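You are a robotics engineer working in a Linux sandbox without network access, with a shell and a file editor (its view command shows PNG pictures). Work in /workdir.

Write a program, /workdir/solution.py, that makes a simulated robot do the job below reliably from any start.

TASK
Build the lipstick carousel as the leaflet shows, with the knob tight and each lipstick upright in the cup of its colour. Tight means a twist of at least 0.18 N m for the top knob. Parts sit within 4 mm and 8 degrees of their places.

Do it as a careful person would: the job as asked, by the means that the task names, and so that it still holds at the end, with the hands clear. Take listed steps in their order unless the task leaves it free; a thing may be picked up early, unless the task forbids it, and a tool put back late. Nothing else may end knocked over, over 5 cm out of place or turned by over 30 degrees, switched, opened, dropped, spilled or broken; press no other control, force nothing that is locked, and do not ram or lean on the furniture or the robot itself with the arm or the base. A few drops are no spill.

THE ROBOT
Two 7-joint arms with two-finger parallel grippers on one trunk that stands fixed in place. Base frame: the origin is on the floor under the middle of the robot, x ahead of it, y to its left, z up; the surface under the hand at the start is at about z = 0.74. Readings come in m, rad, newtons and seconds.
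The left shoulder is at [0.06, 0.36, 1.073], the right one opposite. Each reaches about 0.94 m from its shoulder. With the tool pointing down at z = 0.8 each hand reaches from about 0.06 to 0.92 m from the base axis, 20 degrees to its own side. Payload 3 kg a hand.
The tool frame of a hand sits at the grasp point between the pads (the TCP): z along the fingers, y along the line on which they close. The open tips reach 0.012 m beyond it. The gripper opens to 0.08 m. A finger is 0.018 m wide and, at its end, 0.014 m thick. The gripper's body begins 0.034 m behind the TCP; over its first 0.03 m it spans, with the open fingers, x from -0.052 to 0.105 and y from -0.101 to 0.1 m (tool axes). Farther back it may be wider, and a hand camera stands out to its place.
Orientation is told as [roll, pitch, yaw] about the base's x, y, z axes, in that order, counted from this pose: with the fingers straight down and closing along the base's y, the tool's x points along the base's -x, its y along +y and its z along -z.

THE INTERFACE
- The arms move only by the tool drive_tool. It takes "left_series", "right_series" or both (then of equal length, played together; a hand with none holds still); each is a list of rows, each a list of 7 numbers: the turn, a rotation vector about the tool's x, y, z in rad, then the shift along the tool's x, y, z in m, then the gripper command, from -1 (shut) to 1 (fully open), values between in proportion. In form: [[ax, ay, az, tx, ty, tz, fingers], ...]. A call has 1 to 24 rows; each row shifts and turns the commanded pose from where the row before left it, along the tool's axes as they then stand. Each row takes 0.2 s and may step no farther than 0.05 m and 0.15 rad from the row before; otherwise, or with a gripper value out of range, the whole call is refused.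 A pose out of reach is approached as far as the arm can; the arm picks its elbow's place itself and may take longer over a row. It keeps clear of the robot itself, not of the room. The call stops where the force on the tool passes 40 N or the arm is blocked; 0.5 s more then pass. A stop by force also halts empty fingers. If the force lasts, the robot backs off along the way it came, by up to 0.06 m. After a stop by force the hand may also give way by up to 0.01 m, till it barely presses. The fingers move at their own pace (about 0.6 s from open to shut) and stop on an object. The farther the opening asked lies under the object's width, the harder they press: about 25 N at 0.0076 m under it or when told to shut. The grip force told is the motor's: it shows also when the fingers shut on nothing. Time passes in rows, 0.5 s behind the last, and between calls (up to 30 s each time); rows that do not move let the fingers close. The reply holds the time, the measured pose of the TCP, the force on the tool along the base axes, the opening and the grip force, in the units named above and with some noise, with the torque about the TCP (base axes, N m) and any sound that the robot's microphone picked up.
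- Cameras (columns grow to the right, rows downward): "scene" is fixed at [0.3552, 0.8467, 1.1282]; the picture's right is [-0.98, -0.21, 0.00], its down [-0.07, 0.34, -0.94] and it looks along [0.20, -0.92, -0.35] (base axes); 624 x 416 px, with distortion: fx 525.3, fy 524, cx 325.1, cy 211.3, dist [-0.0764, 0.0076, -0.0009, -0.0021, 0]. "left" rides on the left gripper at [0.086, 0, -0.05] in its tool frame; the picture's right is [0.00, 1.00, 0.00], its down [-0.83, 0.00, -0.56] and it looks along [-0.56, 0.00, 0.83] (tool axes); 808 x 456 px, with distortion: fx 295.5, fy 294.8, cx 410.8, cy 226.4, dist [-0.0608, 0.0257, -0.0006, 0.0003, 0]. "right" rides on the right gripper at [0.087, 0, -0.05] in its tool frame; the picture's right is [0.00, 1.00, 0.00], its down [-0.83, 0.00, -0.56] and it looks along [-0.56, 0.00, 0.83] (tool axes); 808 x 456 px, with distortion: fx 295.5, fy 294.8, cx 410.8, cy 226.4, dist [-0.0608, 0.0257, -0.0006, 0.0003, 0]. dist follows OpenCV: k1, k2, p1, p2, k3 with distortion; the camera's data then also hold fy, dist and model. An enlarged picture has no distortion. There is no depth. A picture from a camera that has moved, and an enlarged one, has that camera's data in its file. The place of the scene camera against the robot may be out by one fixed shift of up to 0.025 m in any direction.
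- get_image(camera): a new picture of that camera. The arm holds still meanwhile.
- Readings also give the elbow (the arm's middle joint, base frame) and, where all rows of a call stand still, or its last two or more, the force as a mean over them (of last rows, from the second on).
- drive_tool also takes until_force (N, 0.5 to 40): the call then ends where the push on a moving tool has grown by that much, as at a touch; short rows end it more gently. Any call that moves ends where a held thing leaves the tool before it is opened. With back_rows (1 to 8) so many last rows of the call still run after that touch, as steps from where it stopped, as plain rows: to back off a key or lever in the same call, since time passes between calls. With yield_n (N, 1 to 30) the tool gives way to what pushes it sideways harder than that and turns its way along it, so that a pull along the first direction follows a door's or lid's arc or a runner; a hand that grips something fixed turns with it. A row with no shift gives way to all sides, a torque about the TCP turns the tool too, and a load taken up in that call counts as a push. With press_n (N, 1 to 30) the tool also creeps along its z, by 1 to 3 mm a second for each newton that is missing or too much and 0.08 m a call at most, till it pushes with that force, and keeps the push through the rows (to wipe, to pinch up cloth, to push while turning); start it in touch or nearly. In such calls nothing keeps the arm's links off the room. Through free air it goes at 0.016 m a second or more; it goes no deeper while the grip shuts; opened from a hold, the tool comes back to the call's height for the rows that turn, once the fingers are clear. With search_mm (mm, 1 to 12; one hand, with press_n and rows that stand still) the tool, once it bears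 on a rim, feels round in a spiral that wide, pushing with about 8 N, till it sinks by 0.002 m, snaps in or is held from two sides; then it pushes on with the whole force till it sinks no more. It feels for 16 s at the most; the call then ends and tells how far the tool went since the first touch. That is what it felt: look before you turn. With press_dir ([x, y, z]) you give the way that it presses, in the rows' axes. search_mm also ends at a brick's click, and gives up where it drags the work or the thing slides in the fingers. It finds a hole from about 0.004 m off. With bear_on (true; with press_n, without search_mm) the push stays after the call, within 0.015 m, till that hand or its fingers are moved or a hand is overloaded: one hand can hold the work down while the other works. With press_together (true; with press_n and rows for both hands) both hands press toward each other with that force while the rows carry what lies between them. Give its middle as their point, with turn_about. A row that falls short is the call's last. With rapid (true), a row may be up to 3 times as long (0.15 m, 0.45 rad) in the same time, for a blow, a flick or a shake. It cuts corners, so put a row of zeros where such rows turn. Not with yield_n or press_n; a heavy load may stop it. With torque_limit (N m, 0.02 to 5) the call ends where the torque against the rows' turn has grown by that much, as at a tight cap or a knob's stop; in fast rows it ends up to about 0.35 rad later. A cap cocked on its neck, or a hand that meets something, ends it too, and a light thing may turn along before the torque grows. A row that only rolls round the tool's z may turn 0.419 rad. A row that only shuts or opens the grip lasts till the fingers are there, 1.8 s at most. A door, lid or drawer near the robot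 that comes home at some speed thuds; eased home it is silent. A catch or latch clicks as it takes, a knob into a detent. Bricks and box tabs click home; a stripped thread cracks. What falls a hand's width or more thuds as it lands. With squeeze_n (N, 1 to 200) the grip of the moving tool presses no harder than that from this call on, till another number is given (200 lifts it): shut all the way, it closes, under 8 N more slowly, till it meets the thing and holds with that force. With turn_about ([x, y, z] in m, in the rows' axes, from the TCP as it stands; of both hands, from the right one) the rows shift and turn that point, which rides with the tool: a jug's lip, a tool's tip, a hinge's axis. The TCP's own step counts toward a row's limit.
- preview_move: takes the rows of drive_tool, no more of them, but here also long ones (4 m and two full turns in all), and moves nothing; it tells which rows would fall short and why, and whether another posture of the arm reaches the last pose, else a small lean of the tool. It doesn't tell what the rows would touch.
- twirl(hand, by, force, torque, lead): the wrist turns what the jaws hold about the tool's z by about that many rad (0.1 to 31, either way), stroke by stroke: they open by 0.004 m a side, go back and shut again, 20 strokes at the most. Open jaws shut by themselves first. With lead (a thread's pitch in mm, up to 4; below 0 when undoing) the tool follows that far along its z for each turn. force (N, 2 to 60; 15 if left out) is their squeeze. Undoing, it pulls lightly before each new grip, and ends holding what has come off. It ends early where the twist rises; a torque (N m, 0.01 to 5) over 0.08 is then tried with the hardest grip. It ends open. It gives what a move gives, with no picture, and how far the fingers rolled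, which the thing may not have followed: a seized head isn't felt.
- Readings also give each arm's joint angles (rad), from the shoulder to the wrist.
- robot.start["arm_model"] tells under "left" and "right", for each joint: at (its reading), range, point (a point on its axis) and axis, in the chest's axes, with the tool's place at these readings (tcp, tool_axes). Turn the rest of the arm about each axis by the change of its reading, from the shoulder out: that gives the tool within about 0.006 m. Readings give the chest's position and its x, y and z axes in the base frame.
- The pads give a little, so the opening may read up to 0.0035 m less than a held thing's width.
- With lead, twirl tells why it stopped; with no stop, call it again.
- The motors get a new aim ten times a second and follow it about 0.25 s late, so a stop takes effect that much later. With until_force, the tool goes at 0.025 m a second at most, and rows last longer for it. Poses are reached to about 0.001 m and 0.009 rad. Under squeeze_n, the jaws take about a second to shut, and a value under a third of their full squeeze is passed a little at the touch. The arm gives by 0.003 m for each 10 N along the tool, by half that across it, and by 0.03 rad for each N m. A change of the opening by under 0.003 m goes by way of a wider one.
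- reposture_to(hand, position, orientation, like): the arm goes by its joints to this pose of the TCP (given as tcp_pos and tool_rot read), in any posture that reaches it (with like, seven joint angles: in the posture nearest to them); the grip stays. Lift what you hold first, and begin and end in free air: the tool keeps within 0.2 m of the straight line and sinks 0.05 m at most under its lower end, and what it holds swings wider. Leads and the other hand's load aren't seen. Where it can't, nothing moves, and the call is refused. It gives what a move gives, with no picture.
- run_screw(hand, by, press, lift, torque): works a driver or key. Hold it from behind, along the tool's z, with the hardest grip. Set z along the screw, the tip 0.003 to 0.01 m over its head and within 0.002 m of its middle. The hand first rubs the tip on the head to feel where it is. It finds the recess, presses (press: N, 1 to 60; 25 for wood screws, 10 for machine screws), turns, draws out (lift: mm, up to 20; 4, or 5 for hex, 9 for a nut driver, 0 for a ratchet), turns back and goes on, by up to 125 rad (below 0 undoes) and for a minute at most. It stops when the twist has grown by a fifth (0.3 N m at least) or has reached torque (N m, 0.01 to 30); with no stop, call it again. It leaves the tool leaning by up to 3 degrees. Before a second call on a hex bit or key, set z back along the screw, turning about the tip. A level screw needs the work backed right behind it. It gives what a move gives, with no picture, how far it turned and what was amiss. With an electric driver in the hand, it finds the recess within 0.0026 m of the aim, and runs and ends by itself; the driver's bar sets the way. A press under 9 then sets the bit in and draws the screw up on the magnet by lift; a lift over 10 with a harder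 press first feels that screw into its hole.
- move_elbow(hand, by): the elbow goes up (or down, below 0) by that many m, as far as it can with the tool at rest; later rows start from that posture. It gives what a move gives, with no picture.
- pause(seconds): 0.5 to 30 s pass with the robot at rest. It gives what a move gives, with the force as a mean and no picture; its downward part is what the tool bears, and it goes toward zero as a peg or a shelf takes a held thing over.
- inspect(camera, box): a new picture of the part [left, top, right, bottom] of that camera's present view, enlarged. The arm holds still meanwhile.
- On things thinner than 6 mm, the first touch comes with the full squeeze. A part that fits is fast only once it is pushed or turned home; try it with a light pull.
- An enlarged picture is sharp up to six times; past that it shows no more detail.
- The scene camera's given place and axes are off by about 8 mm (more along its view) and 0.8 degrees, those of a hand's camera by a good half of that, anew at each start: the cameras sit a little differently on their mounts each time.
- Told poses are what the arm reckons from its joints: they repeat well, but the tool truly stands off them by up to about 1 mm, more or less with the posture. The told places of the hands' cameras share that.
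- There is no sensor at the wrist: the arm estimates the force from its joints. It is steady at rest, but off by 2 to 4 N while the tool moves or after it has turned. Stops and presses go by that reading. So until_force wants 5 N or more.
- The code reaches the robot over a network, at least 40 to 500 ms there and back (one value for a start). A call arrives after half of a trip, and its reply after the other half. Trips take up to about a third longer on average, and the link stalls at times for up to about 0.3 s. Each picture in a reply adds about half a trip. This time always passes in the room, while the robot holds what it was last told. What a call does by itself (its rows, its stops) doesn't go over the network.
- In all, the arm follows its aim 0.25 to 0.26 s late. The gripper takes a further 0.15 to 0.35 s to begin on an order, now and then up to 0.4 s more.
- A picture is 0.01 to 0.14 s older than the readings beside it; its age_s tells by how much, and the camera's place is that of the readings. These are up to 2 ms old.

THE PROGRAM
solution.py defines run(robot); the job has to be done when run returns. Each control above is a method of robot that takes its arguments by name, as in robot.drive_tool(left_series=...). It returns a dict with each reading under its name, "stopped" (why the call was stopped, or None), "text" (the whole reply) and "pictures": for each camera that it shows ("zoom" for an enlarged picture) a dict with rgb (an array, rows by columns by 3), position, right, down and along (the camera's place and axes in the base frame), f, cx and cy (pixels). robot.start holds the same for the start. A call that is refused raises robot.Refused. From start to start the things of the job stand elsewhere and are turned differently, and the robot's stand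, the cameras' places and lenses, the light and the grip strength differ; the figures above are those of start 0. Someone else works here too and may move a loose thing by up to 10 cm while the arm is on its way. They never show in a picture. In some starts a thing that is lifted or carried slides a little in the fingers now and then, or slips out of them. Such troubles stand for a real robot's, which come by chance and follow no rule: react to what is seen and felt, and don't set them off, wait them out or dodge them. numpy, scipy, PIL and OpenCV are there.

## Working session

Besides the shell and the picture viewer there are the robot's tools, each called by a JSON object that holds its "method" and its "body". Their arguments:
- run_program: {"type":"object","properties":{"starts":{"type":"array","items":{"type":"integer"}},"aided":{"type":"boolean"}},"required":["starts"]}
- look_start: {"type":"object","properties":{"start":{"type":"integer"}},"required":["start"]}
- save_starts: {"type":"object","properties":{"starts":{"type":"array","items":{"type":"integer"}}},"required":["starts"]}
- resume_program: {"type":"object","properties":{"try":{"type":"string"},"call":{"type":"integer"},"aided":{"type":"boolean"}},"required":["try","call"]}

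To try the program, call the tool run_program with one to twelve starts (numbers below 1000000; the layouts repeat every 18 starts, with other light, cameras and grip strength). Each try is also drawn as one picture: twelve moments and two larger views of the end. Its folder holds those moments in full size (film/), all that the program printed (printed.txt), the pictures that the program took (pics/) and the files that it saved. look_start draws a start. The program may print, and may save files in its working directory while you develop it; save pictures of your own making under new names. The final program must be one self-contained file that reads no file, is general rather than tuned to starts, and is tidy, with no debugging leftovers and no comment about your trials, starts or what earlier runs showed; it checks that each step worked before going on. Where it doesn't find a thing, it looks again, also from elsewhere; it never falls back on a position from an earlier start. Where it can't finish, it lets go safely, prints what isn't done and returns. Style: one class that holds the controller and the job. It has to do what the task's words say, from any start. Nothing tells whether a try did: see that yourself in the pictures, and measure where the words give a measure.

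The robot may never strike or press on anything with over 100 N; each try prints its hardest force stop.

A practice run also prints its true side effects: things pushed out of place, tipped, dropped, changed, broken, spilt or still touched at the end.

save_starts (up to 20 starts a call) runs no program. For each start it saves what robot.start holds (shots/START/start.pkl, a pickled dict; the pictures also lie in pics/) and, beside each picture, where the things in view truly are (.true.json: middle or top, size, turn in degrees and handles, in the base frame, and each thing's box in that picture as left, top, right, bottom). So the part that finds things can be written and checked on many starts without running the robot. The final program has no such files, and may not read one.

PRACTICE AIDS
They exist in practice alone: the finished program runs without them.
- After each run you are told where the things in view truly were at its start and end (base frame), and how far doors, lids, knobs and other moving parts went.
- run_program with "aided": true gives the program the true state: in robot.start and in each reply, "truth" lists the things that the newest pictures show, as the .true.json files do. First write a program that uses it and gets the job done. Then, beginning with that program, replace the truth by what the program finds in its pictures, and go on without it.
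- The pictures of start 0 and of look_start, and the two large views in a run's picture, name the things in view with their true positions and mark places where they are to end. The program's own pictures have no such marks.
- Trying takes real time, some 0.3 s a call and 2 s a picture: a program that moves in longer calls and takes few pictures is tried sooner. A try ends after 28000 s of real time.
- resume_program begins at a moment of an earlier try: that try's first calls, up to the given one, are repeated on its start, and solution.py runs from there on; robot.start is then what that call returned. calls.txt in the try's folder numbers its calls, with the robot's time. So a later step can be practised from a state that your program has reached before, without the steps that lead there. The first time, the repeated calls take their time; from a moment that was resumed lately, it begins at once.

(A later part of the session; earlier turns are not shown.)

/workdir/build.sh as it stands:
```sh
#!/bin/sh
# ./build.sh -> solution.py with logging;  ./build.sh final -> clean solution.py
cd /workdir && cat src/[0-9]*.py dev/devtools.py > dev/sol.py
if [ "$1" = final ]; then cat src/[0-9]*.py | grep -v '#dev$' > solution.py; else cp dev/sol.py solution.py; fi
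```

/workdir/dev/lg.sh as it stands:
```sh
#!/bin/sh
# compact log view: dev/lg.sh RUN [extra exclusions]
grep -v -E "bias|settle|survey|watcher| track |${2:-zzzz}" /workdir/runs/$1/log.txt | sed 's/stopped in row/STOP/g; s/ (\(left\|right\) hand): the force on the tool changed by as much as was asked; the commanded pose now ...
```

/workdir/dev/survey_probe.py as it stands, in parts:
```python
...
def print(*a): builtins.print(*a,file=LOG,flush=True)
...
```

```bash
cd /workdir && for s in 253 267 260 252 204 261 263 254; do echo == $s; sh dev/lg.sh 032_start$s | awk '/== knob/{f=1} f' | grep -E "MISALIGN|lower|feel|SETBACK|seat|== " | cut -c1-170 | head -12; done; echo; for s in 214 257 265; do echo == $s; sh dev/lg.sh 032_start$s " pick " | cut -c1-200 | head -70; done
```

```text
== 253
300 == knob 566.5 left 0.6 0.04 (0.3029 -0.5481) [ 0. 0. -25.] 
306 lower [ 0.7 -0.2 0.4] None (1 0.3 1)
314 MISALIGN [ 1.5 -2.4 -0. ]
316 lower [ 0.2 -0.2 2.3] STOP 4 force (-0.2 3.1 -0.4)
319 MISALIGN [-2.5 1.3 -0. ]
322 lower [-0.5 -1. 1.8] STOP 4 force (0 0.3 1.2)
326 seat [0.4882 0.7526 0.9786] [-0.1 0.1 0. ]
326 seat knob [0.4944 0.1279 0.9030] 0.21/0.15/0.56 -0.14/0.48/0.84
326 SETBACK the knob is not seen in its place ((0.0324 [0.4908 0.1290 0.9981]) (0.0797 [0.4951 -0.2515 1.0305])) 600.3
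332 seat [0.4 0.7 2.6] [-0. 0.1 0. ]
332 seat knob [0.4943 0.1276 0.9037] -0.12/0.27/0.61 -0.03/0.26/0.60 0.04/0.30/0.61
374 SETBACK not to be seen: knob ((0.0797 [0.2906 -0.0189 0.9797]) (0.0797 [0.4474 -0.4643 0.9786])) 690.1
== 267
275 == knob 627.5 left 0.8 0.04 (0.4076 -0.5955) [ 0. 0. -20.] 
282 lower [ 0.3 -0.3 0.1] None (-1.4 0.2 1.2)
290 MISALIGN [ 2.7 -0.6 -0. ]
292 lower [-1.3 -0.3 0.1] None (-3 -0.1 1.6)
296 seat [ 0. -0.1 0.1] [0.1 0. 0. ]
296 seat knob [0.2909 -0.0959 0.9019] 0.78/0.77/0.54 0.70/0.72/0.84
== 260
339 == knob 669.7 left 0.9 0.04 (0.5891 -1.83) [ 0. 0. 30.] 
345 lower [0.5831 0.0686 0.7661] None (-0.4 -1.2 1.4)
350 MISALIGN [ 1.5 -2.4 -0. ]
353 lower [-0.2 -0.6 1.7] None (0.2 1.2 2.4)
357 seat [-0.7 -0.2 0.2] [ 0.4 -0. -0. ]
357 seat knob [0.6116 -0.1563 0.9027] 0.69/0.87/0.51 0.70/0.80/0.84
== 252
292 == knob 598.2 left 2.7 0.04 (0.6129 0.9948) [ 20. 0. -120.] 
298 lower [0.3 0.4 0.5] None (-0.4 0.7 -0.3)
303 MISALIGN [ 2.7 -0.6 -0. ]
305 lower [-0.2 -0.1 2.6] None (0 1.3 2.9)
308 MISALIGN [ 2.8 0. -0. ]
312 lower [-0.1 -0.2 2.3] None (-0.9 0.2 3.4)
313 feel [ 2.8 -1. -1.4] [ 2.7 -1.2 0.9]
317 seat [0.3 0.1 0.3] [ 0.1 0.3 -0. ]
317 seat knob [0.6445 -0.0480 0.9020] 0.76/0.89/0.66 0.72/0.78/0.84
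== 204
291 == knob 604.8 left 0.6 0.04 (0.5962 0.08898) [ 0. 0. -65.] 
297 lower [-0.2 -0. 0.3] None (0.4 0.4 0.2)
302 MISALIGN [ 2.8 0. -0. ]
307 lower [-0.1 -1. 1.8] None (-1 -0.2 4.4)
311 seat [0.4 0.2 0.2] [-0.1 0.3 0. ]
311 seat knob [0.6012 -0.0483 0.9019] 0.72/0.79/0.55 0.66/0.73/0.84
== 261
308 == knob 746 left 2 0.04 (0.6941 -1.073) [6. 0. 0.] 
314 lower [-0.2 1. -0. ] None (0.3 1.5 0.8)
319 MISALIGN [ 2.8 0. -0. ]
321 lower [0.1 0.1 2.2] None (-0.3 -1.1 2.3)
324 MISALIGN [ 1.5 -2.4 -0. ]
326 lower [-0.1 0.3 0.8] STOP 4 force (0 0.1 0.3)
330 seat [0.1 0. 0.3] [-0.1 0.2 -0. ]
330 seat knob [0.5677 -0.0236 0.9021] 0.74/0.83/0.57 0.64/0.84/0.84
== 263
303 == knob 644 left 0.4 0.04 (0.5941 -0.9461) [0. 0. 5.] 
309 lower [ 0.3 -0.2 0.6] None (-1.1 -0.3 -0.1)
313 SETBACK the knob does not sit in the fingers ((0.01 [0.7289 0.3065 0.9436]) (0.0799 [0.6047 -0.2938 1.0301])) 664.2
319 seat [-0.4 -0.1 -4.9] [ 0.1 0. -0. ]
319 seat knob [0.6042 0.0873 0.8968] -0.00/0.27/0.61 0.10/0.28/0.60 0.12/0.23/0.61
325 == knob 688.8 left 0.8 0.04 (0.5964 0.2743) [ 0. 0. -65.] 
331 lower [-0.1 0.1 0.3] None (-0.8 1.6 0.5)
339 MISALIGN [ 2.8 0. -0. ]
344 lower [-1.2 -0.7 1. ] STOP 4 force (-4 0.1 1.9)
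348 seat [0.5 0.1 0.3] [0.1 0.3 0. ]
348 seat knob [0.6057 0.0870 0.9022] 0.79/0.78/0.54 0.64/0.78/0.84
== 254
32 == knob 85.9 left 4.4 0.04 (0.5055 -1.405) [ 6. 0. 15.] (ASIDE [0.5450 0.5750 0.7400] 0)
39 lower [ 0. -0.3 -0. ] None (1.3 -0.5 -0.8)
45 lower [0.1 0.4 3.1] STOP 11 force (0.3 0.6 0.5)
53 == bearing 156.9 right 4.6 0.0536 (0.4771 0.9903) [ 0. 0. 45.] 
60 lower [-0.6 -0.1 0. ] None (-0.1 0.4 -1.5)
65 SETBACK the carousel is not where it was ((0.08 [0.4670 0.4891 1.0299]) (0.0398 [0.4661 0.1084 0.9353])) 196.6
68 lower [ 0.7 -0.1 2.9] STOP 11 force (-2.4 1 -0.7)
78 seat [ 0. -0.3 -5.7] [-0.1 0. 0. ]
78 seat bearing [0.5304 0.0596 0.7507] 0.34/0.91/0.39 0.32/0.92/0.39 0.28/0.91/0.39 err [166.4 -42.4 11.2] tilt 0
84 == bearing 236.1 left 4.6 0.0536 (0.3306 0.8653) [ 0. 0. -135.] 
93 lower [ 0.5 -0.1 0.6] None (-0.1 1.5 -0.4)
98 MISALIGN [-0.5 2.8 -0. ]

== 214
26 arms (([-1. 1.2 -5.9] [-1.7 1.4 -0.2] [ 0.3 -0.2 0.1]) ([ 5.3 -3.2 -3.3] [-11.6 -3.2 -0. ] [-0.2 0. 2. ]))
26 KIND B
26 DROP divider 1.828
33 lower [ 0. 0.3 -0.3] None (-0.2 0.1 -1.2)
34 held [-15.8 -0.3 38.1] 0.0035 30.6 (-0.1 -0.3 -1.6)
45 top edge 0.7478 0.7403
45 found divider [0.3850 -0.3371 0.7434] 93.8 lean 74 0.84/0.94/0.74 0.84/0.92/0.93 0.86/0.92/0.74 err [-0.9 0.4 1.3] tilt 106 yaw -0.2
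45 == divider 104.3 right 19.8 0.076 (0.3274 0.7838) [12. -0. 4.2] (ASIDE [0.7050 -0.3050 0.7400] 1.571)
51 T 121.8 STOP 7 force
51 lower [ 0.3 -0.6 9.2] STOP 7 force (0.1 -0.2 1.8)
51 SETBACK the fingers do not get down beside the divider
58 carousel moved [-0. -0.1 0.1]
65 top edge 0.6593 0.6282
65 found divider [0.3841 -0.3370 0.7457] 94.2 lean 80 0.84/0.92/0.56 0.83/0.92/0.78 0.84/0.79/0.54 err [-1.3 0.6 1.6] tilt 106 yaw 0.2
65 == divider 142 right 11.4 0.076 (0.3259 0.7822) [12. -0. 4.3] (ASIDE [0.7050 -0.3050 0.7400] 1.571)
72 T 164.2 STOP 6 force
72 lower [-0.1 0.5 5.7] STOP 6 force (-0.3 0.8 -0.1)
72 SETBACK the fingers do not get down beside the divider
79 carousel moved [-0.1 0.5 0.2]
86 top edge 0.6578 0.6244
86 found divider [0.3840 -0.3369 0.7456] 93.9 lean 80 0.82/0.92/0.55 0.80/0.92/0.78 0.84/0.91/0.54 err [-1.4 0.6 1.2] tilt 106 yaw -0.1
86 == divider 184.3 right 14.5 0.076 (0.3259 0.7853) [12. -0. 4.1] (ASIDE [0.7050 -0.3050 0.7400] 1.571)
87 elbow (-0.084 -0.4751 1.343) (0.442 -0.806 -0.538 2.899 -0.546 1.14 -0.618)
88 TEXT move_elbow 199.1 right hand out of reach, approached as far as the arm can: row 1
88 elbow (-0.0859 -0.426 1.357) (0.25 -0.749 -0.34 2.913 -0.398 1.072 -0.742)
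94 T 207.5 STOP 6 force
94 lower [-0.1 0.2 6.4] STOP 6 force (-0.9 0.4 1.6)
94 SETBACK the fingers do not get down beside the divider
101 carousel moved [-0. -0.3 -0.2]
108 top edge 0.658 0.6337
108 found divider [0.3841 -0.3367 0.7458] 94.0 lean 80 0.84/0.92/0.55 0.81/0.93/0.78 0.83/0.90/0.54 err [-1.3 0.8 1.5] tilt 106 yaw -0.0
108 == divider 227.7 right 17.4 0.076 (0.326 0.785) [12. 0. 4.1] (ASIDE [0.7050 -0.3050 0.7400] 1.571)
115 T 250.2 STOP 6 force
115 lower [ 0.4 -0.2 5.4] STOP 6 force (1.8 0.9 0.2)
115 SETBACK the fingers do not get down beside the divider
122 carousel moved [-0.1 0.1 -0.1]
129 top edge 0.6684 0.6248
129 found divider [0.3843 -0.3368 0.7454] 93.9 lean 80 0.83/0.91/0.56 0.81/0.93/0.78 0.84/0.85/0.54 err [-1.1 0.6 1.2] tilt 106 yaw -0.1
129 == divider 270.3 right 20.4 0.076 (0.3262 0.7853) [12. 0. 4.1] (ASIDE [0.7050 -0.3050 0.7400] 1.571)
136 T 292.6 STOP 6 force
136 lower [0.1 0.2 5.7] STOP 6 force (0.7 1.1 2.7)
136 SETBACK the fingers do not get down beside the divider
136 DROP divider 2.565
142 lower [0.3 0.1 0.5] None (0.5 -0.4 0.8)
143 held [-15.9 0.2 38.7] 0.0035 30.8 (0.5 -0.6 0.7)
153 found divider [0.4802 -0.3360 0.7451] 90.1 0.73/0.90/0.81 0.70/0.86/0.78 0.68/0.94/0.81 err [-0.8 0. 0.1] tilt 0 yaw 0.1
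153 == divider 322.1 right 30.6 0.076 (0.3263 0.7831) [12. -0. 4.3] (ASIDE [0.7050 -0.3050 0.7400] 1.571)
159 T 339.6 STOP 6 force
159 lower [0.5 0.1 8.2] STOP 6 force (1.3 0 1)
159 SETBACK the fingers do not get down beside the divider
166 carousel moved [-0.1 -0. 0. ]
173 top edge 0.6666 0.6263
173 found divider [0.3842 -0.3371 0.7457] 94.0 lean 80 0.84/0.92/0.56 0.81/0.93/0.78 0.84/0.87/0.55 err [-1.2 0.4 1.4] tilt 106 yaw -0.0
173 == divider 359.6 right 23.4 0.076 (0.3261 0.7846) [12. 0. 4.1] (ASIDE [0.7050 -0.3050 0.7400] 1.571)
174 elbow (-0.0819 -0.499 1.333) (0.529 -0.845 -0.628 2.89 -0.613 1.178 -0.565)
175 TEXT move_elbow 374.6 right hand out of reach, approached as far as the arm can: row 1
175 elbow (-0.086 -0.4249 1.358) (0.246 -0.747 -0.34 2.913 -0.394 1.07 -0.747)
181 T 382.9 STOP 6 force
181 lower [ 0.3 -0.4 5.4] STOP 6 force (0.5 -0.9 0.3)
181 SETBACK the fingers do not get down beside the divider
188 carousel moved [-0.3 0.5 0. ]
195 top edge 0.6505 0.6292
195 found divider [0.3841 -0.3372 0.7456] 94.2 lean 80 0.83/0.92/0.55 0.81/0.92/0.78 0.84/0.91/0.54 err [-1.3 0.4 1.2] tilt 106 yaw 0.2
195 == divider 403 right 26.3 0.076 (0.326 0.7814) [12. -0. 4.3] (ASIDE [0.7050 -0.3050 0.7400] 1.571)
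202 T 425 STOP 5 force
202 lower [0.9 0.5 6.7] STOP 5 force (-0.5 -0.7 0.9)
202 SETBACK the fingers do not get down beside the divider
209 carousel moved [ 0.1 -0.2 -0.3]
216 top edge 0.657 0.6236
216 found divider [0.3840 -0.3370 0.7460] 94.0 lean 80 0.83/0.92/0.56 0.82/0.93/0.78 0.84/0.90/0.54 err [-1.4 0.5 1.7] tilt 106 yaw -0.0
== 257
26 arms (([-1.1 0.5 2.9] [1.7 1.6 5.4] [ 0.7 -0.1 0.7]) ([-1.4 2.4 5.1] [ 1.2 -4.3 2.3] [-1. 0.4 -1. ]))
26 KIND B
26 DROP divider 2.16
33 lower [ 0.6 -1.5 -0.2] None (0.6 0.9 0.4)
34 held [-17.5 1. 38.1] 0.0036 24.8 (0.3 1 0.2)
45 top edge 0.6949 0.7727
45 found divider [0.6647 -0.2858 0.7589] -101.4 lean 86 0.77/0.92/0.40 0.78/0.92/0.28 0.82/0.93/0.43 err [-0.9 1.4 -1.6] tilt 79 yaw -0.4
45 == divider 110.4 right 2.3 0.076 (0.5243 1.105) [ 6. 0. -11.4] (ASIDE [0.7150 -0.4150 0.7400] 1.571)
51 lower [ 0.1 0.3 -0.3] None (-1.3 1.6 -0.9)
52 held [-27.7 -0.3 9. ] 0.0614 24.9 (-1.6 1.3 -0.5)
54 aside [-0.2 0.1 -0.1] [-3.6 6.3 0.4]
57 T 142.9 STOP 11 force
57 lower [-0.2 0.7 4.5] STOP 11 force (1 0.4 0.4)
66 top edge 0.9085 0.747
66 found divider [0.7260 -0.3960 0.7429] -33.6 lean 90 0.89/0.95/0.68 0.89/0.94/0.80 0.90/0.94/0.79 err [-1.6 0.5 1. ] tilt 90 yaw -0.6
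66 == divider 157.8 right 6.3 0.076 (0.5398 2.276) [ 50. -0. -123.6] (ASIDE [0.7150 -0.4150 0.7400] 1.49e-08)
73 lower [-0.5 -0.1 0.1] None (0.7 -1.6 0.8)
74 held [10.7 0.4 34.5] 0.0612 25.5 (0.5 -1.8 0.8)
76 aside [ 0.1 -0.1 0.3] [ 2.2 -4.6 -0.5]
80 lower [ 0.5 -0.7 2.4] None (-0.7 0.2 4.4)
88 found divider [0.7166 -0.4143 0.7400] 141.8 0.79/0.50/0.82 0.69/0.56/0.82 0.81/0.49/0.78 err [-1.4 -0.3 -0. ] tilt 0 yaw -0.2
88 DROP divider 2.677
94 lower [0.2 0.2 0.3] None (-0.1 1 0.3)
95 held [-19.7 0.1 35.9] 0.0036 25.3 (0 0.9 0.3)
105 found divider [0.5465 -0.2747 0.7448] 79.2 0.70/0.89/0.81 0.70/0.91/0.79 0.79/0.50/0.82 err [-1.5 0.3 -0.2] tilt 0 yaw 0.2
105 DROP divider 3.051
111 lower [ 0.2 0. -0.2] None (1.4 -0.5 0.1)
112 held [23.9 0.7 34. ] 0.0036 25.1 (2.8 -1.1 0.1)
118 elbow (0.1008 -0.2029 1.356) (1.845 0.463 -1.58 2.295 0.578 0.934 0.67)
119 TEXT move_elbow 267.8 right hand out of reach, approached as far as the arm can: row 1
119 elbow (0.1189 -0.268 1.381) (1.859 0.229 -1.564 2.318 0.297 0.843 0.869)
121 unwind right False [0.5105 -0.2965 0.9787] (2.257 0.271 -2.117 2.485 0.312 0.82 -0.213) 270.6
123 unwind [0.4483 -0.4991 1.1198] (-0.361 -0.445 0.016 2.398 0.005 1.187 -0.354) 278.4
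126 top edge 0.4608 0.5088
126 found divider [0.6909 -0.2973 0.7511] -115.1 lean 89 0.29/0.85/0.79 0.48/0.83/0.79 0.64/0.92/0.80 err [-0.1 2.7 -2.7] tilt 111 yaw -13.1
126 == divider 281.4 right 2.5 0.076 (0.5328 1.346) [ 0. 0. -25.1] (ASIDE [0.5050 -0.5150 0.7400] 1.571)
130 SETBACK the divider is not where it was
137 carousel moved [ 0.2 0.1 -0.2]
145 top edge 0.7941 0.7731
145 found divider [0.6506 -0.2859 0.7598] 78.0 lean 107 0.76/0.94/0.68 0.75/0.94/0.68 0.86/0.94/0.68 err [-1.8 0.9 -0.4] tilt 111 yaw 0.0
145 == divider 325.5 right 7.8 0.076 (0.5386 -2.034) [ 0. 0. 168.] (ASIDE [0.5050 -0.5150 0.7400] 1.571)
145 elbow (-0.125 0.479 1.314) (0.321 -0.915 -0.73 2.695 -0.586 1.279 0.014)
146 TEXT move_elbow 339.2 left hand out of reach, approached as far as the arm can: row 1
146 elbow (-0.0729 0.322 1.369) (-0.356 -0.691 -0.133 2.73 -0.099 1.105 -0.415)
153 lower [0.7054 0.5458 0.7284] None (1.3 -0.4 0.3)
154 held [-22.6 0.7 -0. ] 0.0616 24.8 (1.4 -1.3 1.9)
156 aside [0.1 0.1 0.9] [ 7.9 8.2 -2.6]
160 T 369.8 STOP 9 (right hand): the force on the tool passed its limit at 40 N (the readings are from after the stop); the commanded pose is now the measured one
160 lower [-0.1 0.3 8. ] STOP 9 (right hand): the force on the tool passed its limit at 40 N (the readings are from after the stop); the commanded pose is now the measured one (-0.2 0 0.1)
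169 top edge 0.9003 0.7569
169 found divider [0.5164 -0.4971 0.7426] -34.3 lean 90 0.88/0.95/0.68 0.89/0.93/0.80 0.90/0.92/0.79 err [-1.4 0.5 0.6] tilt 90 yaw -0.3
169 == divider 385.1 right 6.3 0.076 (0.4056 1.995) [ 50. 0. -124.3] (ASIDE [0.5050 -0.5150 0.7400] 1.49e-08)
176 lower [-0.3 -0. -0.1] None (0.6 0.3 2.4)
177 held [11. 0.3 34.2] 0.0614 24.7 (-0.6 0.3 -0.4)
179 aside [-0. 0.5 0.3] [ 0.2 -11.5 -0.5]
183 lower [ 0. -0.1 2.5] None (1.4 -0.8 6.2)
191 found divider [0.5059 -0.5140 0.7397] 143.5 0.70/0.92/0.82 0.70/0.50/0.82 0.80/0.65/0.79 err [-1.1 0. -0.3] tilt 0 yaw -0.5
== 265
26 arms (([ 0.7 -0.8 -4.3] [-0.4 -1.4 6.1] [0. 0.8 0.3]) ([-0.4 -1.8 -0.7] [-1.7 13.7 -5.6] [ 0.4 -1. -0.8]))
26 KIND B
26 DROP divider 2.114
33 lower [ 0.4 0.7 -0.1] None (0.3 -0.4 0.9)
34 held [-19.2 0.6 35.5] 0.0036 27.7 (0.4 -0.2 0.7)
45 top edge 0.7154 0.7295
45 found divider [0.6606 -0.2805 0.7610] -91.5 lean 97 0.78/0.92/0.40 0.78/0.87/0.25 0.79/0.90/0.42 err [-2.3 -0.9 -0.4] tilt 90 yaw -1.5
45 == divider 109.2 right 2 0.076 (0.4824 0.9622) [ 6. 0. -1.6] (ASIDE [0.5050 -0.4350 0.7400] 1.571)
49 SETBACK the divider is not where it was
57 carousel moved [ 0. 0.1 -0.2]
57 elbow (-0.117 -0.4339 1.338) (0.152 -0.824 -0.599 2.712 -0.461 1.197 -0.105)
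58 TEXT move_elbow 143.9 right hand out of reach, approached as far as the arm can: row 1
58 elbow (-0.0942 -0.3651 1.361) (-0.145 -0.724 -0.335 2.728 -0.243 1.124 -0.295)
66 top edge 0.3678 0.3869
66 found divider [0.6672 -0.2867 0.7496] -91.3 lean 95 0.81/0.92/0.41 0.16/0.85/0.38 0.27/0.92/0.47 err [ 4.3 -7.4 -11.3] tilt 90 yaw -1.3
66 == divider 158.3 right 38.9 0.076 (0.5312 -2.221) [ 6. 0. 179.1] (ASIDE [0.5050 -0.4350 0.7400] 1.571)
66 elbow (-0.1299 0.5019 1.298) (0.391 -0.979 -0.789 2.688 -0.653 1.318 0.061)
67 TEXT move_elbow 172.1 left hand out of reach, approached as far as the arm can: row 1
67 elbow (-0.087 0.3488 1.365) (-0.223 -0.709 -0.269 2.73 -0.192 1.108 -0.339)
70 SETBACK the divider is not where it was
79 carousel moved [-0.1 0. 0. ]
87 top edge 0.6845 0.7086
87 found divider [0.6599 -0.2807 0.7609] -91.4 lean 97 0.76/0.92/0.39 0.79/0.86/0.25 0.76/0.91/0.42 err [-2.9 -1.2 -0.7] tilt 90 yaw -1.4
87 == divider 213.8 right 6.6 0.076 (0.482 -2.183) [ 6. -0. 178.6] (ASIDE [0.5050 -0.4350 0.7400] 1.571)
87 elbow (-0.1279 0.48 1.311) (0.318 -0.927 -0.74 2.7 -0.595 1.271 0.007)
88 TEXT move_elbow 227.4 left hand out of reach, approached as far as the arm can: row 1
88 elbow (-0.08 0.3351 1.367) (-0.293 -0.698 -0.204 2.731 -0.143 1.101 -0.384)
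95 lower [0.2 0.5 0.4] None (-0.1 1.1 -0.9)
96 held [25.5 0.5 10.3] 0.0613 28.4 (-0.2 1.3 -0.6)
98 aside [ 0.1 -0.3 0.4] [ 7.9 -8.9 -1.7]
98 elbow (0.3029 -0.489 1.249) (-0.719 0.826 0.876 2.011 -0.955 0.791 -2.395)
99 TEXT move_elbow 248.3 right hand out of reach, approached as far as the arm can: row 1
99 elbow (0.2999 -0.3939 1.292) (-0.276 0.595 0.401 2.063 -0.454 0.574 -2.69)
103 T 259.8 STOP 12 force
103 lower [ 0.6 -0.1 3.4] STOP 12 force (0.3 0.3 1.4)
112 top edge 0.7393 0.8317
112 found divider [0.4924 -0.4523 0.7425] 146.3 lean 88 0.79/0.94/0.80 0.81/0.93/0.68 0.80/0.92/0.68 err [-2. -1.8 1.2] tilt 90 yaw 0.3
112 == divider 274.6 right 6.1 0.076 (0.4891 -0.05455) [50. -0. 56.3] (ASIDE [0.5050 -0.4350 0.7400] 1.49e-08)
118 lower [-0. 0. 0.8] None (-1.7 -0.2 3.4)
119 held [ 9.5 1.3 35.8] 0 21.9 (0.2 -0.3 6.9)
120 SETBACK the divider does not sit in the fingers
127 carousel moved [-0.1 0. 0.2]
134 top edge 0.8258 0.8144
134 found divider [0.4694 -0.4388 0.7441] 148.7 lean 92 0.86/0.94/0.80 0.84/0.93/0.68 0.82/0.91/0.68 err [-0.7 -0.8 1.5] tilt 90 yaw -0.3
134 == divider 315.8 right 9.2 0.076 (0.4632 -0.04539) [50. -0. 58.7] (ASIDE [0.5050 -0.4350 0.7400] 0)
141 lower [ 0.5 -0.2 0.3] None (-1 1.3 -0.7)
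142 held [11.4 0.6 33.9] 0.0612 28.1 (-1.1 1.6 -0.9)
144 aside [-0.1 0.2 0.4] [0. 1.3 0.4]
148 T 352.7 STOP 12 force
148 lower [ 0.3 -0.7 3.4] STOP 12 force (1.2 -0.2 -0.5)
150 elbow (0.1799 -0.1961 1.328) (1.344 0.572 -1.337 2.686 2.409 0.634 -2.117)
151 TEXT move_elbow 358.1 right hand out of reach, approached as far as the arm can: row 1
151 elbow (0.183 -0.3291 1.374) (0.771 0.183 -0.874 2.608 2.567 0.374 -2.608)
153 elbow (0.0357 -0.13 1.304) (2.012 0.855 -1.96 2.63 0.888 1.117 0.443)
154 TEXT move_elbow 365.7 right hand out of reach, approached as far as the arm can: row 1
154 elbow (0.0281 -0.2869 1.39) (2.615 0.41 -2.534 2.691 0.314 0.812 0.869)
156 unwind right False [0.3949 -0.4181 0.9794] (2.342 0.641 -2.459 2.819 0.497 0.911 -0.389) 368.4
158 unwind [0.4501 -0.5016 1.1203] (0.122 -0.483 -0.41 2.388 -0.197 1.211 -0.175) 375.6
160 found divider [0.5055 -0.4360 0.7393] 92.4 0.68/0.88/0.82 0.57/0.93/0.79 0.50/0.92/0.81 err [ 0.5 -2. -0.7] tilt 0 yaw 0.4
160 DROP divider 1.283
166 lower [-0.3 0.6 0.3] None (-1 -0.7 0.8)
167 held [-19.4 0. 35.8] 0.0035 27.9 (-1 -0.8 0.7)
177 found divider [0.5806 -0.2893 0.7451] 90.0 0.69/0.83/0.81 0.69/0.85/0.79 0.63/0.93/0.82 err [-0.4 -1.3 0.1] tilt 0 yaw 0.0
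177 DROP divider 1.39
184 lower [-0.8 -0.5 1. ] None (0 -0.1 0)
185 held [19.8 0.1 36.2] 0.0036 28.1 (1.4 -0.2 -0.5)
191 elbow (0.0631 -0.1861 1.349) (2.037 0.557 -1.756 2.405 0.681 0.972 0.607)
192 TEXT move_elbow 438.4 right hand out of reach, approached as far as the arm can: row 1
192 elbow (0.1009 -0.322 1.395) (2.824 0.122 -2.508 2.445 0.101 0.798 1.026)
194 unwind right False [0.4744 -0.3051 0.9796] (2.473 0.361 -2.327 2.595 0.353 0.836 -0.241) 441.2
```

```bash
cd /workdir && for r in runs/025* runs/026* runs/028*; do sh dev/lg.sh $(basename $r) | awk '/== knob/{f=1} /== .* lipstick/{f=0} f' | grep -E " lower | seat \[" | sed -n '2,3p' | cut -c1-70 | tr '\n' ' '; echo $r; done
```

```text
260 lower [ 0.2 0.1 -0.8] None (0.3 1.5 0.9) 267 lower [-0. -0.5 0.4] None (0.7 -3 -0.5) runs/025_start199
38 lower [-0.3 -0.2 1.9] None (-1.1 -0.9 3.3) 53 lower [-0.2 -0.1 -0.6] None (-0.2 1.5 1.4) runs/025_start200
230 lower [ 0.1 -0.3 1. ] None (1.8 -2.8 1.1) 234 seat [-0.1 0.5 0.3] [-0.2 0.2 -0. ] runs/025_start201
226 lower [-0.2 -0.1 1.1] None (1.1 0.9 1) 230 seat [0.2 0.1 0.4] [-0.1 0.3 0. ] runs/025_start202
260 lower [-0.1 -0. 0.7] STOP 5 force (-0.7 0.2 1.4) 264 seat [-0.3 -0.1 0.2] [ 0. 0.2 -0. ] runs/025_start204
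276 lower [0.3 0. 0.7] None (3.4 -1.6 0.2) 280 seat [ 0.3 -0.4 0.3] [ 0.2 0.1 -0. ] runs/025_start205
236 lower [0.2730 -0.1537 0.8587] STOP 4 force (-0.9 0 0.8) 240 seat [ 0.1 -0.5 0.3] [ 0.2 -0.1 -0. ] runs/025_start210
309 lower [-0. -0. 0.7] None (-0.3 -1.5 0.3) 313 seat [ 0.2 -0.4 0.4] [0.3 0.1 0. ] runs/025_start211
232 lower [-0.2 0. 0.8] STOP 4 force (-1.5 -0.1 2.1) 236 seat [ 0.5 -0.1 0.3] [ 0. 0.2 -0. ] runs/025_start212
248 lower [-0.5 0.2 0.6] None (-1.9 0.1 2.1) 252 seat [-0.1 -0.5 0.5] [0.3 0. 0. ] runs/025_start213
258 lower [ 0.2 -0.5 0.5] None (0.4 -0.9 0.1) 262 seat [ 0.2 -0.6 0.2] [ 0.1 0.2 -0. ] runs/025_start214
279 lower [-0.1 0.1 1.4] None (1 -0.2 2.2) 283 seat [-0.3 0.5 0.3] [ 0.1 -0. 0. ] runs/026_start216
38 lower [ 0. -0.4 2.5] STOP 12 force (-0.8 -0.1 1.5) 53 lower [-0.1 -0.6 0.4] None (0.6 0.1 1.7) runs/026_start218
247 seat [-1.2 1.5 -8.3] [-0.1 -0.1 0. ] 259 lower [-0.1 -0.1 9.4] STOP 9 force (-1.1 0.3 -0.6) runs/026_start221
237 lower [-0. 0.1 0.7] STOP 4 force (1.6 -1.7 1.1) 241 seat [-0.4 -0.1 0.3] [0.2 0. 0. ] runs/026_start224
274 lower [0.1 1. 0.6] None (0.7 1.7 0.5) 278 seat [ 0.1 -0.2 0.3] [-0. 0.1 0. ] runs/026_start225
239 lower [ 0.1 -0.2 0.5] None (1 0.1 -0.8) 243 seat [ 0.5 -0.1 0.1] [-0.2 -0. -0. ] runs/026_start226
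254 lower [-0. -0.1 0.9] None (2.7 -0.3 1) 258 seat [-0.3 0.1 0.2] [-0.3 0.1 -0. ] runs/026_start227
264 lower [-0.1 0.4 0.8] None (2.4 -0.3 0.6) 268 seat [-0.1 -0. 0.4] [-0. 0.2 0. ] runs/026_start229
runs/026_start231
226 lower [-0.2 -0.1 0.1] None (-1.3 0.5 -0.2) 230 seat [-0.2 -0.4 0.3] [ 0.2 -0. 0. ] runs/026_start233
252 lower [0.2920 0.0135 0.7758] None (0.9 2.4 2.9) 256 seat [-0.2 0. 0.5] [ 0.2 -0.2 -0. ] runs/026_start247
257 lower [0.1 0.3 0.9] None (0 0.1 2.8) 261 seat [-0.3 0. 0.4] [0. 0.1 0. ] runs/028_start252
345 lower [-0.1 0.3 1.2] STOP 4 force (1.6 0.3 2.2) 349 seat [-0.5 -0.1 0.5] [-0. 0.2 0. ] runs/028_start253
38 lower [-0.9 0.2 3.6] None (-0.4 0.1 4.7) 53 lower [-0.2 -0. -0.4] None (1.1 0.3 0.5) runs/028_start254
235 lower [-0. 0. 0.3] None (0.6 -0.4 0.5) 239 seat [ 0.5 -0.2 0.4] [ 0.3 0.3 -0. ] runs/028_start256
234 lower [0. 0.1 1.6] None (-2.5 2 1.1) 238 seat [ 0.3 -0.4 0.3] [-0. 0.1 0. ] runs/028_start257
233 lower [-0.3 -0.1 0.7] None (-0.3 1.3 2.8) 237 seat [ 0. -0.3 0.3] [ 0.2 0.1 -0. ] runs/028_start259
265 lower [-0.3 0.9 0.8] None (-0.9 1 1.9) 269 seat [0.6 0.9 0.4] [-0.2 -0.1 -0. ] runs/028_start260
262 lower [0.2 0.2 0.3] None (-1.3 0.5 2.4) 266 seat [ 0.1 -0.3 0.3] [-0.1 0.2 -0. ] runs/028_start261
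runs/028_start263
264 lower [-0.1 0.1 1. ] None (-0.3 -1.6 2.8) 268 seat [ 0.2 -0.2 0.5] [ 0. 0.3 -0. ] runs/028_start265
runs/028_start267
```

```bash
cd /workdir && ./build.sh final && wc -l solution.py && awk 'length>100' solution.py | wc -l && grep -n -E "LOG|SHOW|SNAP|TAG\(|RECORD|PEEK|MISALIGN|open\(|pickle|truth|^class " solution.py; python -c "import ast,sys; ast.parse(open('solution.py').read()); import runpy; runpy.run_path('solution.py'); print('ok')"; sed -n 1,270p solution.py
```

```text
1675 solution.py
0
947:class CarouselBuilder:
ok
"""Builds the lipstick carousel of the leaflet with two arms and their hand cameras.

Every part has a simple model (tubes, boxes and their edges). The models are fitted to the
pictures to find the parts, to calibrate the cameras, to see how a part sits in the fingers
and to check that it has reached its place. Poses are 4 x 4 matrices in the base frame.
"""
from contextlib import suppress
from copy import copy
from functools import cache
from heapq import heappop, heappush
from itertools import chain, islice, pairwise, product
from types import SimpleNamespace as Record

import cv2
import numpy as np
from numpy.linalg import inv, norm
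from scipy.linalg import block_diag
from scipy.optimize import linear_sum_assignment
from scipy.spatial.transform import Rotation

MM = 0.001
TURN = 2 * np.pi
TABLE, TRAY, TRAY_RIM = 0.74, 0.745, 0.749
WORK_AREA = np.array([(0.18, 1.04), (-0.66, 0.66)])
UP = np.array([0.0, 0.0, 1.0])
DOWN = np.diag([-1.0, 1.0, -1.0, 1.0])  # the tool with its fingers straight down
SHADES = ("red", "orange", "beige", "pink", "purple", "brown")  # the cups, anticlockwise


# ---------------------------------------------------------------------------- geometry

def pose(position=(0, 0, 0), turn=(0, 0, 0)):
    frame = np.eye(4)
    frame[:3, :3] = cv2.Rodrigues(np.array(turn, float))[0]
    frame[:3, 3] = position
    return frame


def spin(angle):
    return pose(turn=angle * UP)


def raised(frame, height):
    return pose(height * UP) @ frame


def carried(frame, points):
    return np.asarray(points) @ frame[:3, :3].T + frame[:3, 3]


def turn_of(frame):
    return Rotation.from_matrix(frame[:3, :3]).as_rotvec()


def yaw_of(frame):
    return np.arctan2(frame[1, 0], frame[0, 0])


def lean_of(frame):
    return np.arccos(np.clip(frame[2, 2], -1, 1))


def is_lying(thing):
    return lean_of(thing.pose) > TURN / 8


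def wrapped(angle, period=TURN):
    return (angle + period / 2) % period - period / 2


def nudged(frame, step):
    """The frame shifted by step[:3] and turned about its origin by step[3:], in base axes."""
    result = pose(turn=step[3:]) @ frame
    result[:3, 3] = frame[:3, 3] + step[:3]
    return result


def among(thing, things):
    return any(thing is other for other in things)


def spaced(low, high, pitch, least=1):
    count = max(least, int(round((high - low) / pitch)))
    return low + (np.arange(count) + 0.5) * (high - low) / count


# ------------------------------------------------------------------ models of the parts
# Sizes are given in mm. A model consists of these tables, one row for each item:
#   tubes: x, y, bore, radius, low, high       boxes: middle, half size, slope about y
#   edges: point, direction                    walls: x, y, radius, z, slope of the normal
#   skin: point, normal, colour                cloud: point
COLUMNS = dict(tubes=(6, 0), boxes=(6, 1), edges=(3, 3), walls=(4, 1), skin=(3, 4), cloud=(3, 0))

# Warmth, magenta and brightness against the table's (see tone), and the brightness's spread.
COLOURS = dict(
    red=(0.53, 0.68, -0.7, 0.45), orange=(0.53, 0.14, -0.25, 0.4), beige=(0.19, 0.1, 0.0, 0.35),
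    pink=(0.15, 0.44, 0.0, 0.4), purple=(-0.07, 0.68, -0.5, 0.45), brown=(0.27, 0.17, -0.8, 0.35),
    rose=(0.115, 0.215, 0.1, 0.45), white=(0.025, 0.085, 0.05, 0.5), brass=(0.28, -0.06, -0.3, 0.5),
    steel=(0.005, 0.085, -0.1, 0.55), black=(0.0, 0.1, -1.15, 0.4), table=(0.0, 0.0, 0.0, 0.4),
    tray=(0.0, 0.055, 0.0, 0.4))


def compass(count):
    return [(np.cos(angle), np.sin(angle)) for angle in spaced(0, TURN, TURN / count)]


def ring(radius, z, x=0, y=0):
    around = compass(int(np.clip(3 * radius, 20, 120)))
    return dict(edges=[(x + radius * c, y + radius * s, z, -s, c, 0) for c, s in around])


def line(start, end, pitch=2.5):
    along = np.subtract(end, start)
    return dict(edges=[(*(start + share * along), *(along / norm(along)))
                       for share in spaced(0, 1, pitch / norm(along))])


def tube(colour, radius, low, high, bore=0, x=0, y=0):
    tint = list(COLOURS).index(colour)
    tall = high - low > 5
    middle = (radius + bore) / 2
    skin = [(x + middle * c, y + middle * s, high, 0, 0, 1, tint) for c, s in compass(10)]
    skin += [(x + radius * c, y + radius * s, z, c, s, 0, tint)
             for z in spaced(low, high, 20) for c, s in compass(10) if tall]
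    profile = [(radius, z) for z in (low, *spaced(low, high, 3), high)]
    profile += [(r, high) for r in spaced(bore, radius, 3)]
    cloud = [(x + r * c, y + r * s, z) for r, z in profile for c, s in compass(4 * int(r / 2 + 2))]
    return dict(tubes=[(x, y, bore, radius, low, high)], skin=skin, cloud=cloud,
                walls=[(x, y, radius, z, 0) for z in spaced(low + 1, high - 1, 2.5) if tall])


def dome(colour, radius, low):
    tint = list(COLOURS).index(colour)
    levels = [(radius * np.cos(slope), low + radius * np.sin(slope), slope)
              for slope in spaced(0, 1.3, 0.05)]
    skin = [(r * c, r * s, z, c * np.cos(slope), s * np.cos(slope), np.sin(slope), tint)
            for r, z, slope in levels[8::8] for c, s in compass(8)]
    return dict(tubes=[(0, 0, 0, r, low, z) for r, z, _ in levels[6::6]], skin=skin,
                walls=[(0, 0, *level) for level in levels],
                cloud=[(r * c, r * s, z) for r, z, _ in levels[::5] for c, s in compass(24)])


def box(xs, ys, zs, colour=None, slope=0.0):
    """A box between the given limits, then sloped about the y axis."""
    axes = pose(turn=(0, slope, 0))[:3, :3]
    middle, half = np.mean([xs, ys, zs], axis=1), np.ptp([xs, ys, zs], axis=1) / 2
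    grid = np.stack(np.meshgrid(*(np.linspace(-h, h, int(h / 2 + 2)) for h in half)), -1)
    solid = dict(boxes=[(*middle, *half, slope)],
                 cloud=(middle + grid[(abs(grid) == half).any(-1)]) @ axes.T)
    if colour:
        thin = np.eye(3)[np.argmin(half)]
        ticks = [(-h, h) if flat else spaced(-h, h, 2 * h / 3) for h, flat in zip(half, thin)]
        solid["skin"] = [(*(axes @ (middle + offset)), *(axes @ (thin * np.sign(offset))),
                          list(COLOURS).index(colour)) for offset in product(*ticks)]
    return solid


def model(*pieces, period=0.0):
    """Joins pieces to a model in metres, which looks the same again after a turn by period."""
    shape = Record(period=period)
    for name, (lengths, others) in COLUMNS.items():
        rows = np.vstack([np.reshape(piece.get(name, ()), (-1, lengths + others))
                          for piece in pieces])
        setattr(shape, name, rows * np.r_[np.full(lengths, MM), np.ones(others)])
    shape.middle = (shape.cloud.min(0) + shape.cloud.max(0)) / 2
    shape.size = norm(shape.cloud - shape.middle, axis=1).max()
    shape.radius = norm(shape.cloud[:, :2], axis=1).max()
    shape.height = shape.cloud[:, 2].max()
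    return shape


def slot_ribs():
    for quarter, side, (inner, outer) in product(range(4), (-1, 1), ((15, 23), (71, 79))):
        frame = spin(quarter * TURN / 4)
        yield box(*carried(frame, [(inner, 2.4 * side, 4), (outer, 5.5 * side, 23)]).T)
        yield line(*carried(frame, [(inner, 5.5 * side, 24), (outer, 5.5 * side, 24)]), 1)
        yield line(*carried(frame, [(inner, 2.4 * side, 22), (outer, 2.4 * side, 22)]), 1)


def cup_place(shade):
    return carried(spin(SHADES.index(shade) * TURN / 6), (43, 0, 4))


def cups():
    for shade in SHADES:
        x, y, floor = cup_place(shade)
        yield from (tube(shade, 13.2, floor, 24, 10.1, x, y), ring(13.25, 24, x, y),
                    ring(13.2, floor, x, y), ring(10.1, 22.4, x, y))


def lipstick(shade):
    return model(tube("brass", 9.25, 0, 26.5), tube(shade, 9.25, 26.5, 72),
                 ring(9.25, 0.3), ring(9.25, 26.6), ring(9.15, 71.1))


def divider():
    half = [(24, 0), (30.9, 0), (30.9, 34), (30.3, 37.1), (28.6, 39.7), (26, 41.4), (23, 42),
            (0, 42)]
    edges = [line((side * x, y, z), (side * next_x, y, next_z))
             for side in (-1, 1) for y in (-2, 2) for (x, z), (next_x, next_z) in pairwise(half)]
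    return model(box((-31, 31), (-2, 2), (0, 42), "white"), *edges, period=TURN / 2)


def leaflet():
    slope, side, foot, head = TURN / 12, 210, 6, 303
    corners = carried(pose(turn=(0, slope, 0)),
                      [(0, -side, foot), (0, side, foot), (0, side, head), (0, -side, head)])
    return model(box((0, 3), (-side, side), (foot, head), "white", slope),
                 *(line(corners[k - 1], corners[k], 8) for k in range(4)), period=TURN)


MODELS = {
    "leaflet": leaflet(),
    "base": model(tube("white", 61.9, 0, 16.5), ring(61.9, 16.1),
                  tube("brass", 5.9, 16.5, 146.4), ring(5.9, 17.4), ring(5.9, 146.4),
                  tube("brass", 3.9, 146.4, 164), ring(3, 163.8)),
    "bearing": model(tube("steel", 19.8, 0, 9, 6.5), ring(19.85, 8.9), ring(8, 9),
                     *(ring(19.8, z) for z in (0, 2.8, 6.2))),
    "large turntable": model(tube("rose", 81.9, 0, 4, 6.5), tube("rose", 81.9, 0, 24, 78.8),
                             ring(81.9, 24), ring(78.8, 24), ring(81.9, 1),
                             tube("rose", 15, 4, 46, 6.5), ring(14.9, 46), ring(6.4, 45),
                             *slot_ribs(), period=TURN / 4),
    "divider": divider(),
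    "sleeve": model(tube("brass", 11.8, 0, 22, 6.5), ring(11.8, 22), ring(11.9, 0), ring(8, 22)),
    "small turntable": model(tube("white", 57.9, 0, 4, 6.5), ring(57.9, 3.9), *cups(),
                             tube("white", 12, 4, 42, 6.5), ring(11.9, 42), ring(6.4, 41.2),
                             period=TURN),
    "washer": model(tube("black", 14.8, 0, 8, 4.5), ring(14.9, 7.9), ring(14.7, 0.3),
                    ring(4.5, 7.8)),
    "knob": model(tube("brass", 13, 0, 11.8), dome("brass", 13, 11.8), ring(12.9, 0.2)),
    **{shade + " lipstick": lipstick(shade) for shade in SHADES},
}

CAMERA_TILT = 0.5965
CAMERA_MOUNT = pose((0.0863, 0, -0.0503), (0, -CAMERA_TILT, 0)) @ spin(TURN / 4)


@cache
def gripper(opening, margin=0):
    """Model of a hand in its tool frame, grown by a margin except at its pads and tips (mm)."""
    taper = [(9, 15.5, (5, 12)), (9, 18.5, (-6, 5)), (10, 22, (-18, -6)), (11, 27, (-34, -18))]
    fingers = [box((-half - margin, half + margin),
                   side * (opening / 2 + np.array([0, thickness + margin])), zs)
               for side, (half, thickness, zs) in product((-1, 1), taper)]
    body = [[(-20, 20), (-102, 102), (-42, -34)], [(-25, 25), (-102, 102), (-66, -42)],
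            [(-32, 32), (-102, 102), (-104, -66)], [(-52, -30), (-16, 16), (-86, -46)],
            [(30, 80), (-6, 6), (-100, -72)], [(-45, 45), (-90, 90), (-145, -104)]]
    camera = np.add([[37.4], [0], [-105.2]], (-14.5 - margin, 14.5 + margin))
    return model(*fingers, box(*camera, slope=-CAMERA_TILT),
                 *(box(*np.add(limits, (-margin, margin))) for limits in body))


@cache
def wrist(side, margin=0):
    """Points on the housing of a wrist, in the frame that wrist_frame gives."""
    radius = 52 + 2 * margin
    return MM * np.array([(88 + radius * c, side * y, -208 + radius * s) for c, s in compass(48)
                          for y in spaced(-130 - 2 * margin, 55 + 2 * margin, 7)])


# ---------------------------------------------------------------------------- pictures

def lens_of(picture):
    return np.array([[picture["f"], 0, picture["cx"]],
                     [0, picture.get("fy", picture["f"]), picture["cy"]], [0, 0, 1]], float)


def told_camera(picture):
    axes = np.column_stack([picture["right"], picture["down"], picture["along"]])
    return pose(picture["position"], Rotation.from_matrix(axes).as_rotvec())
```

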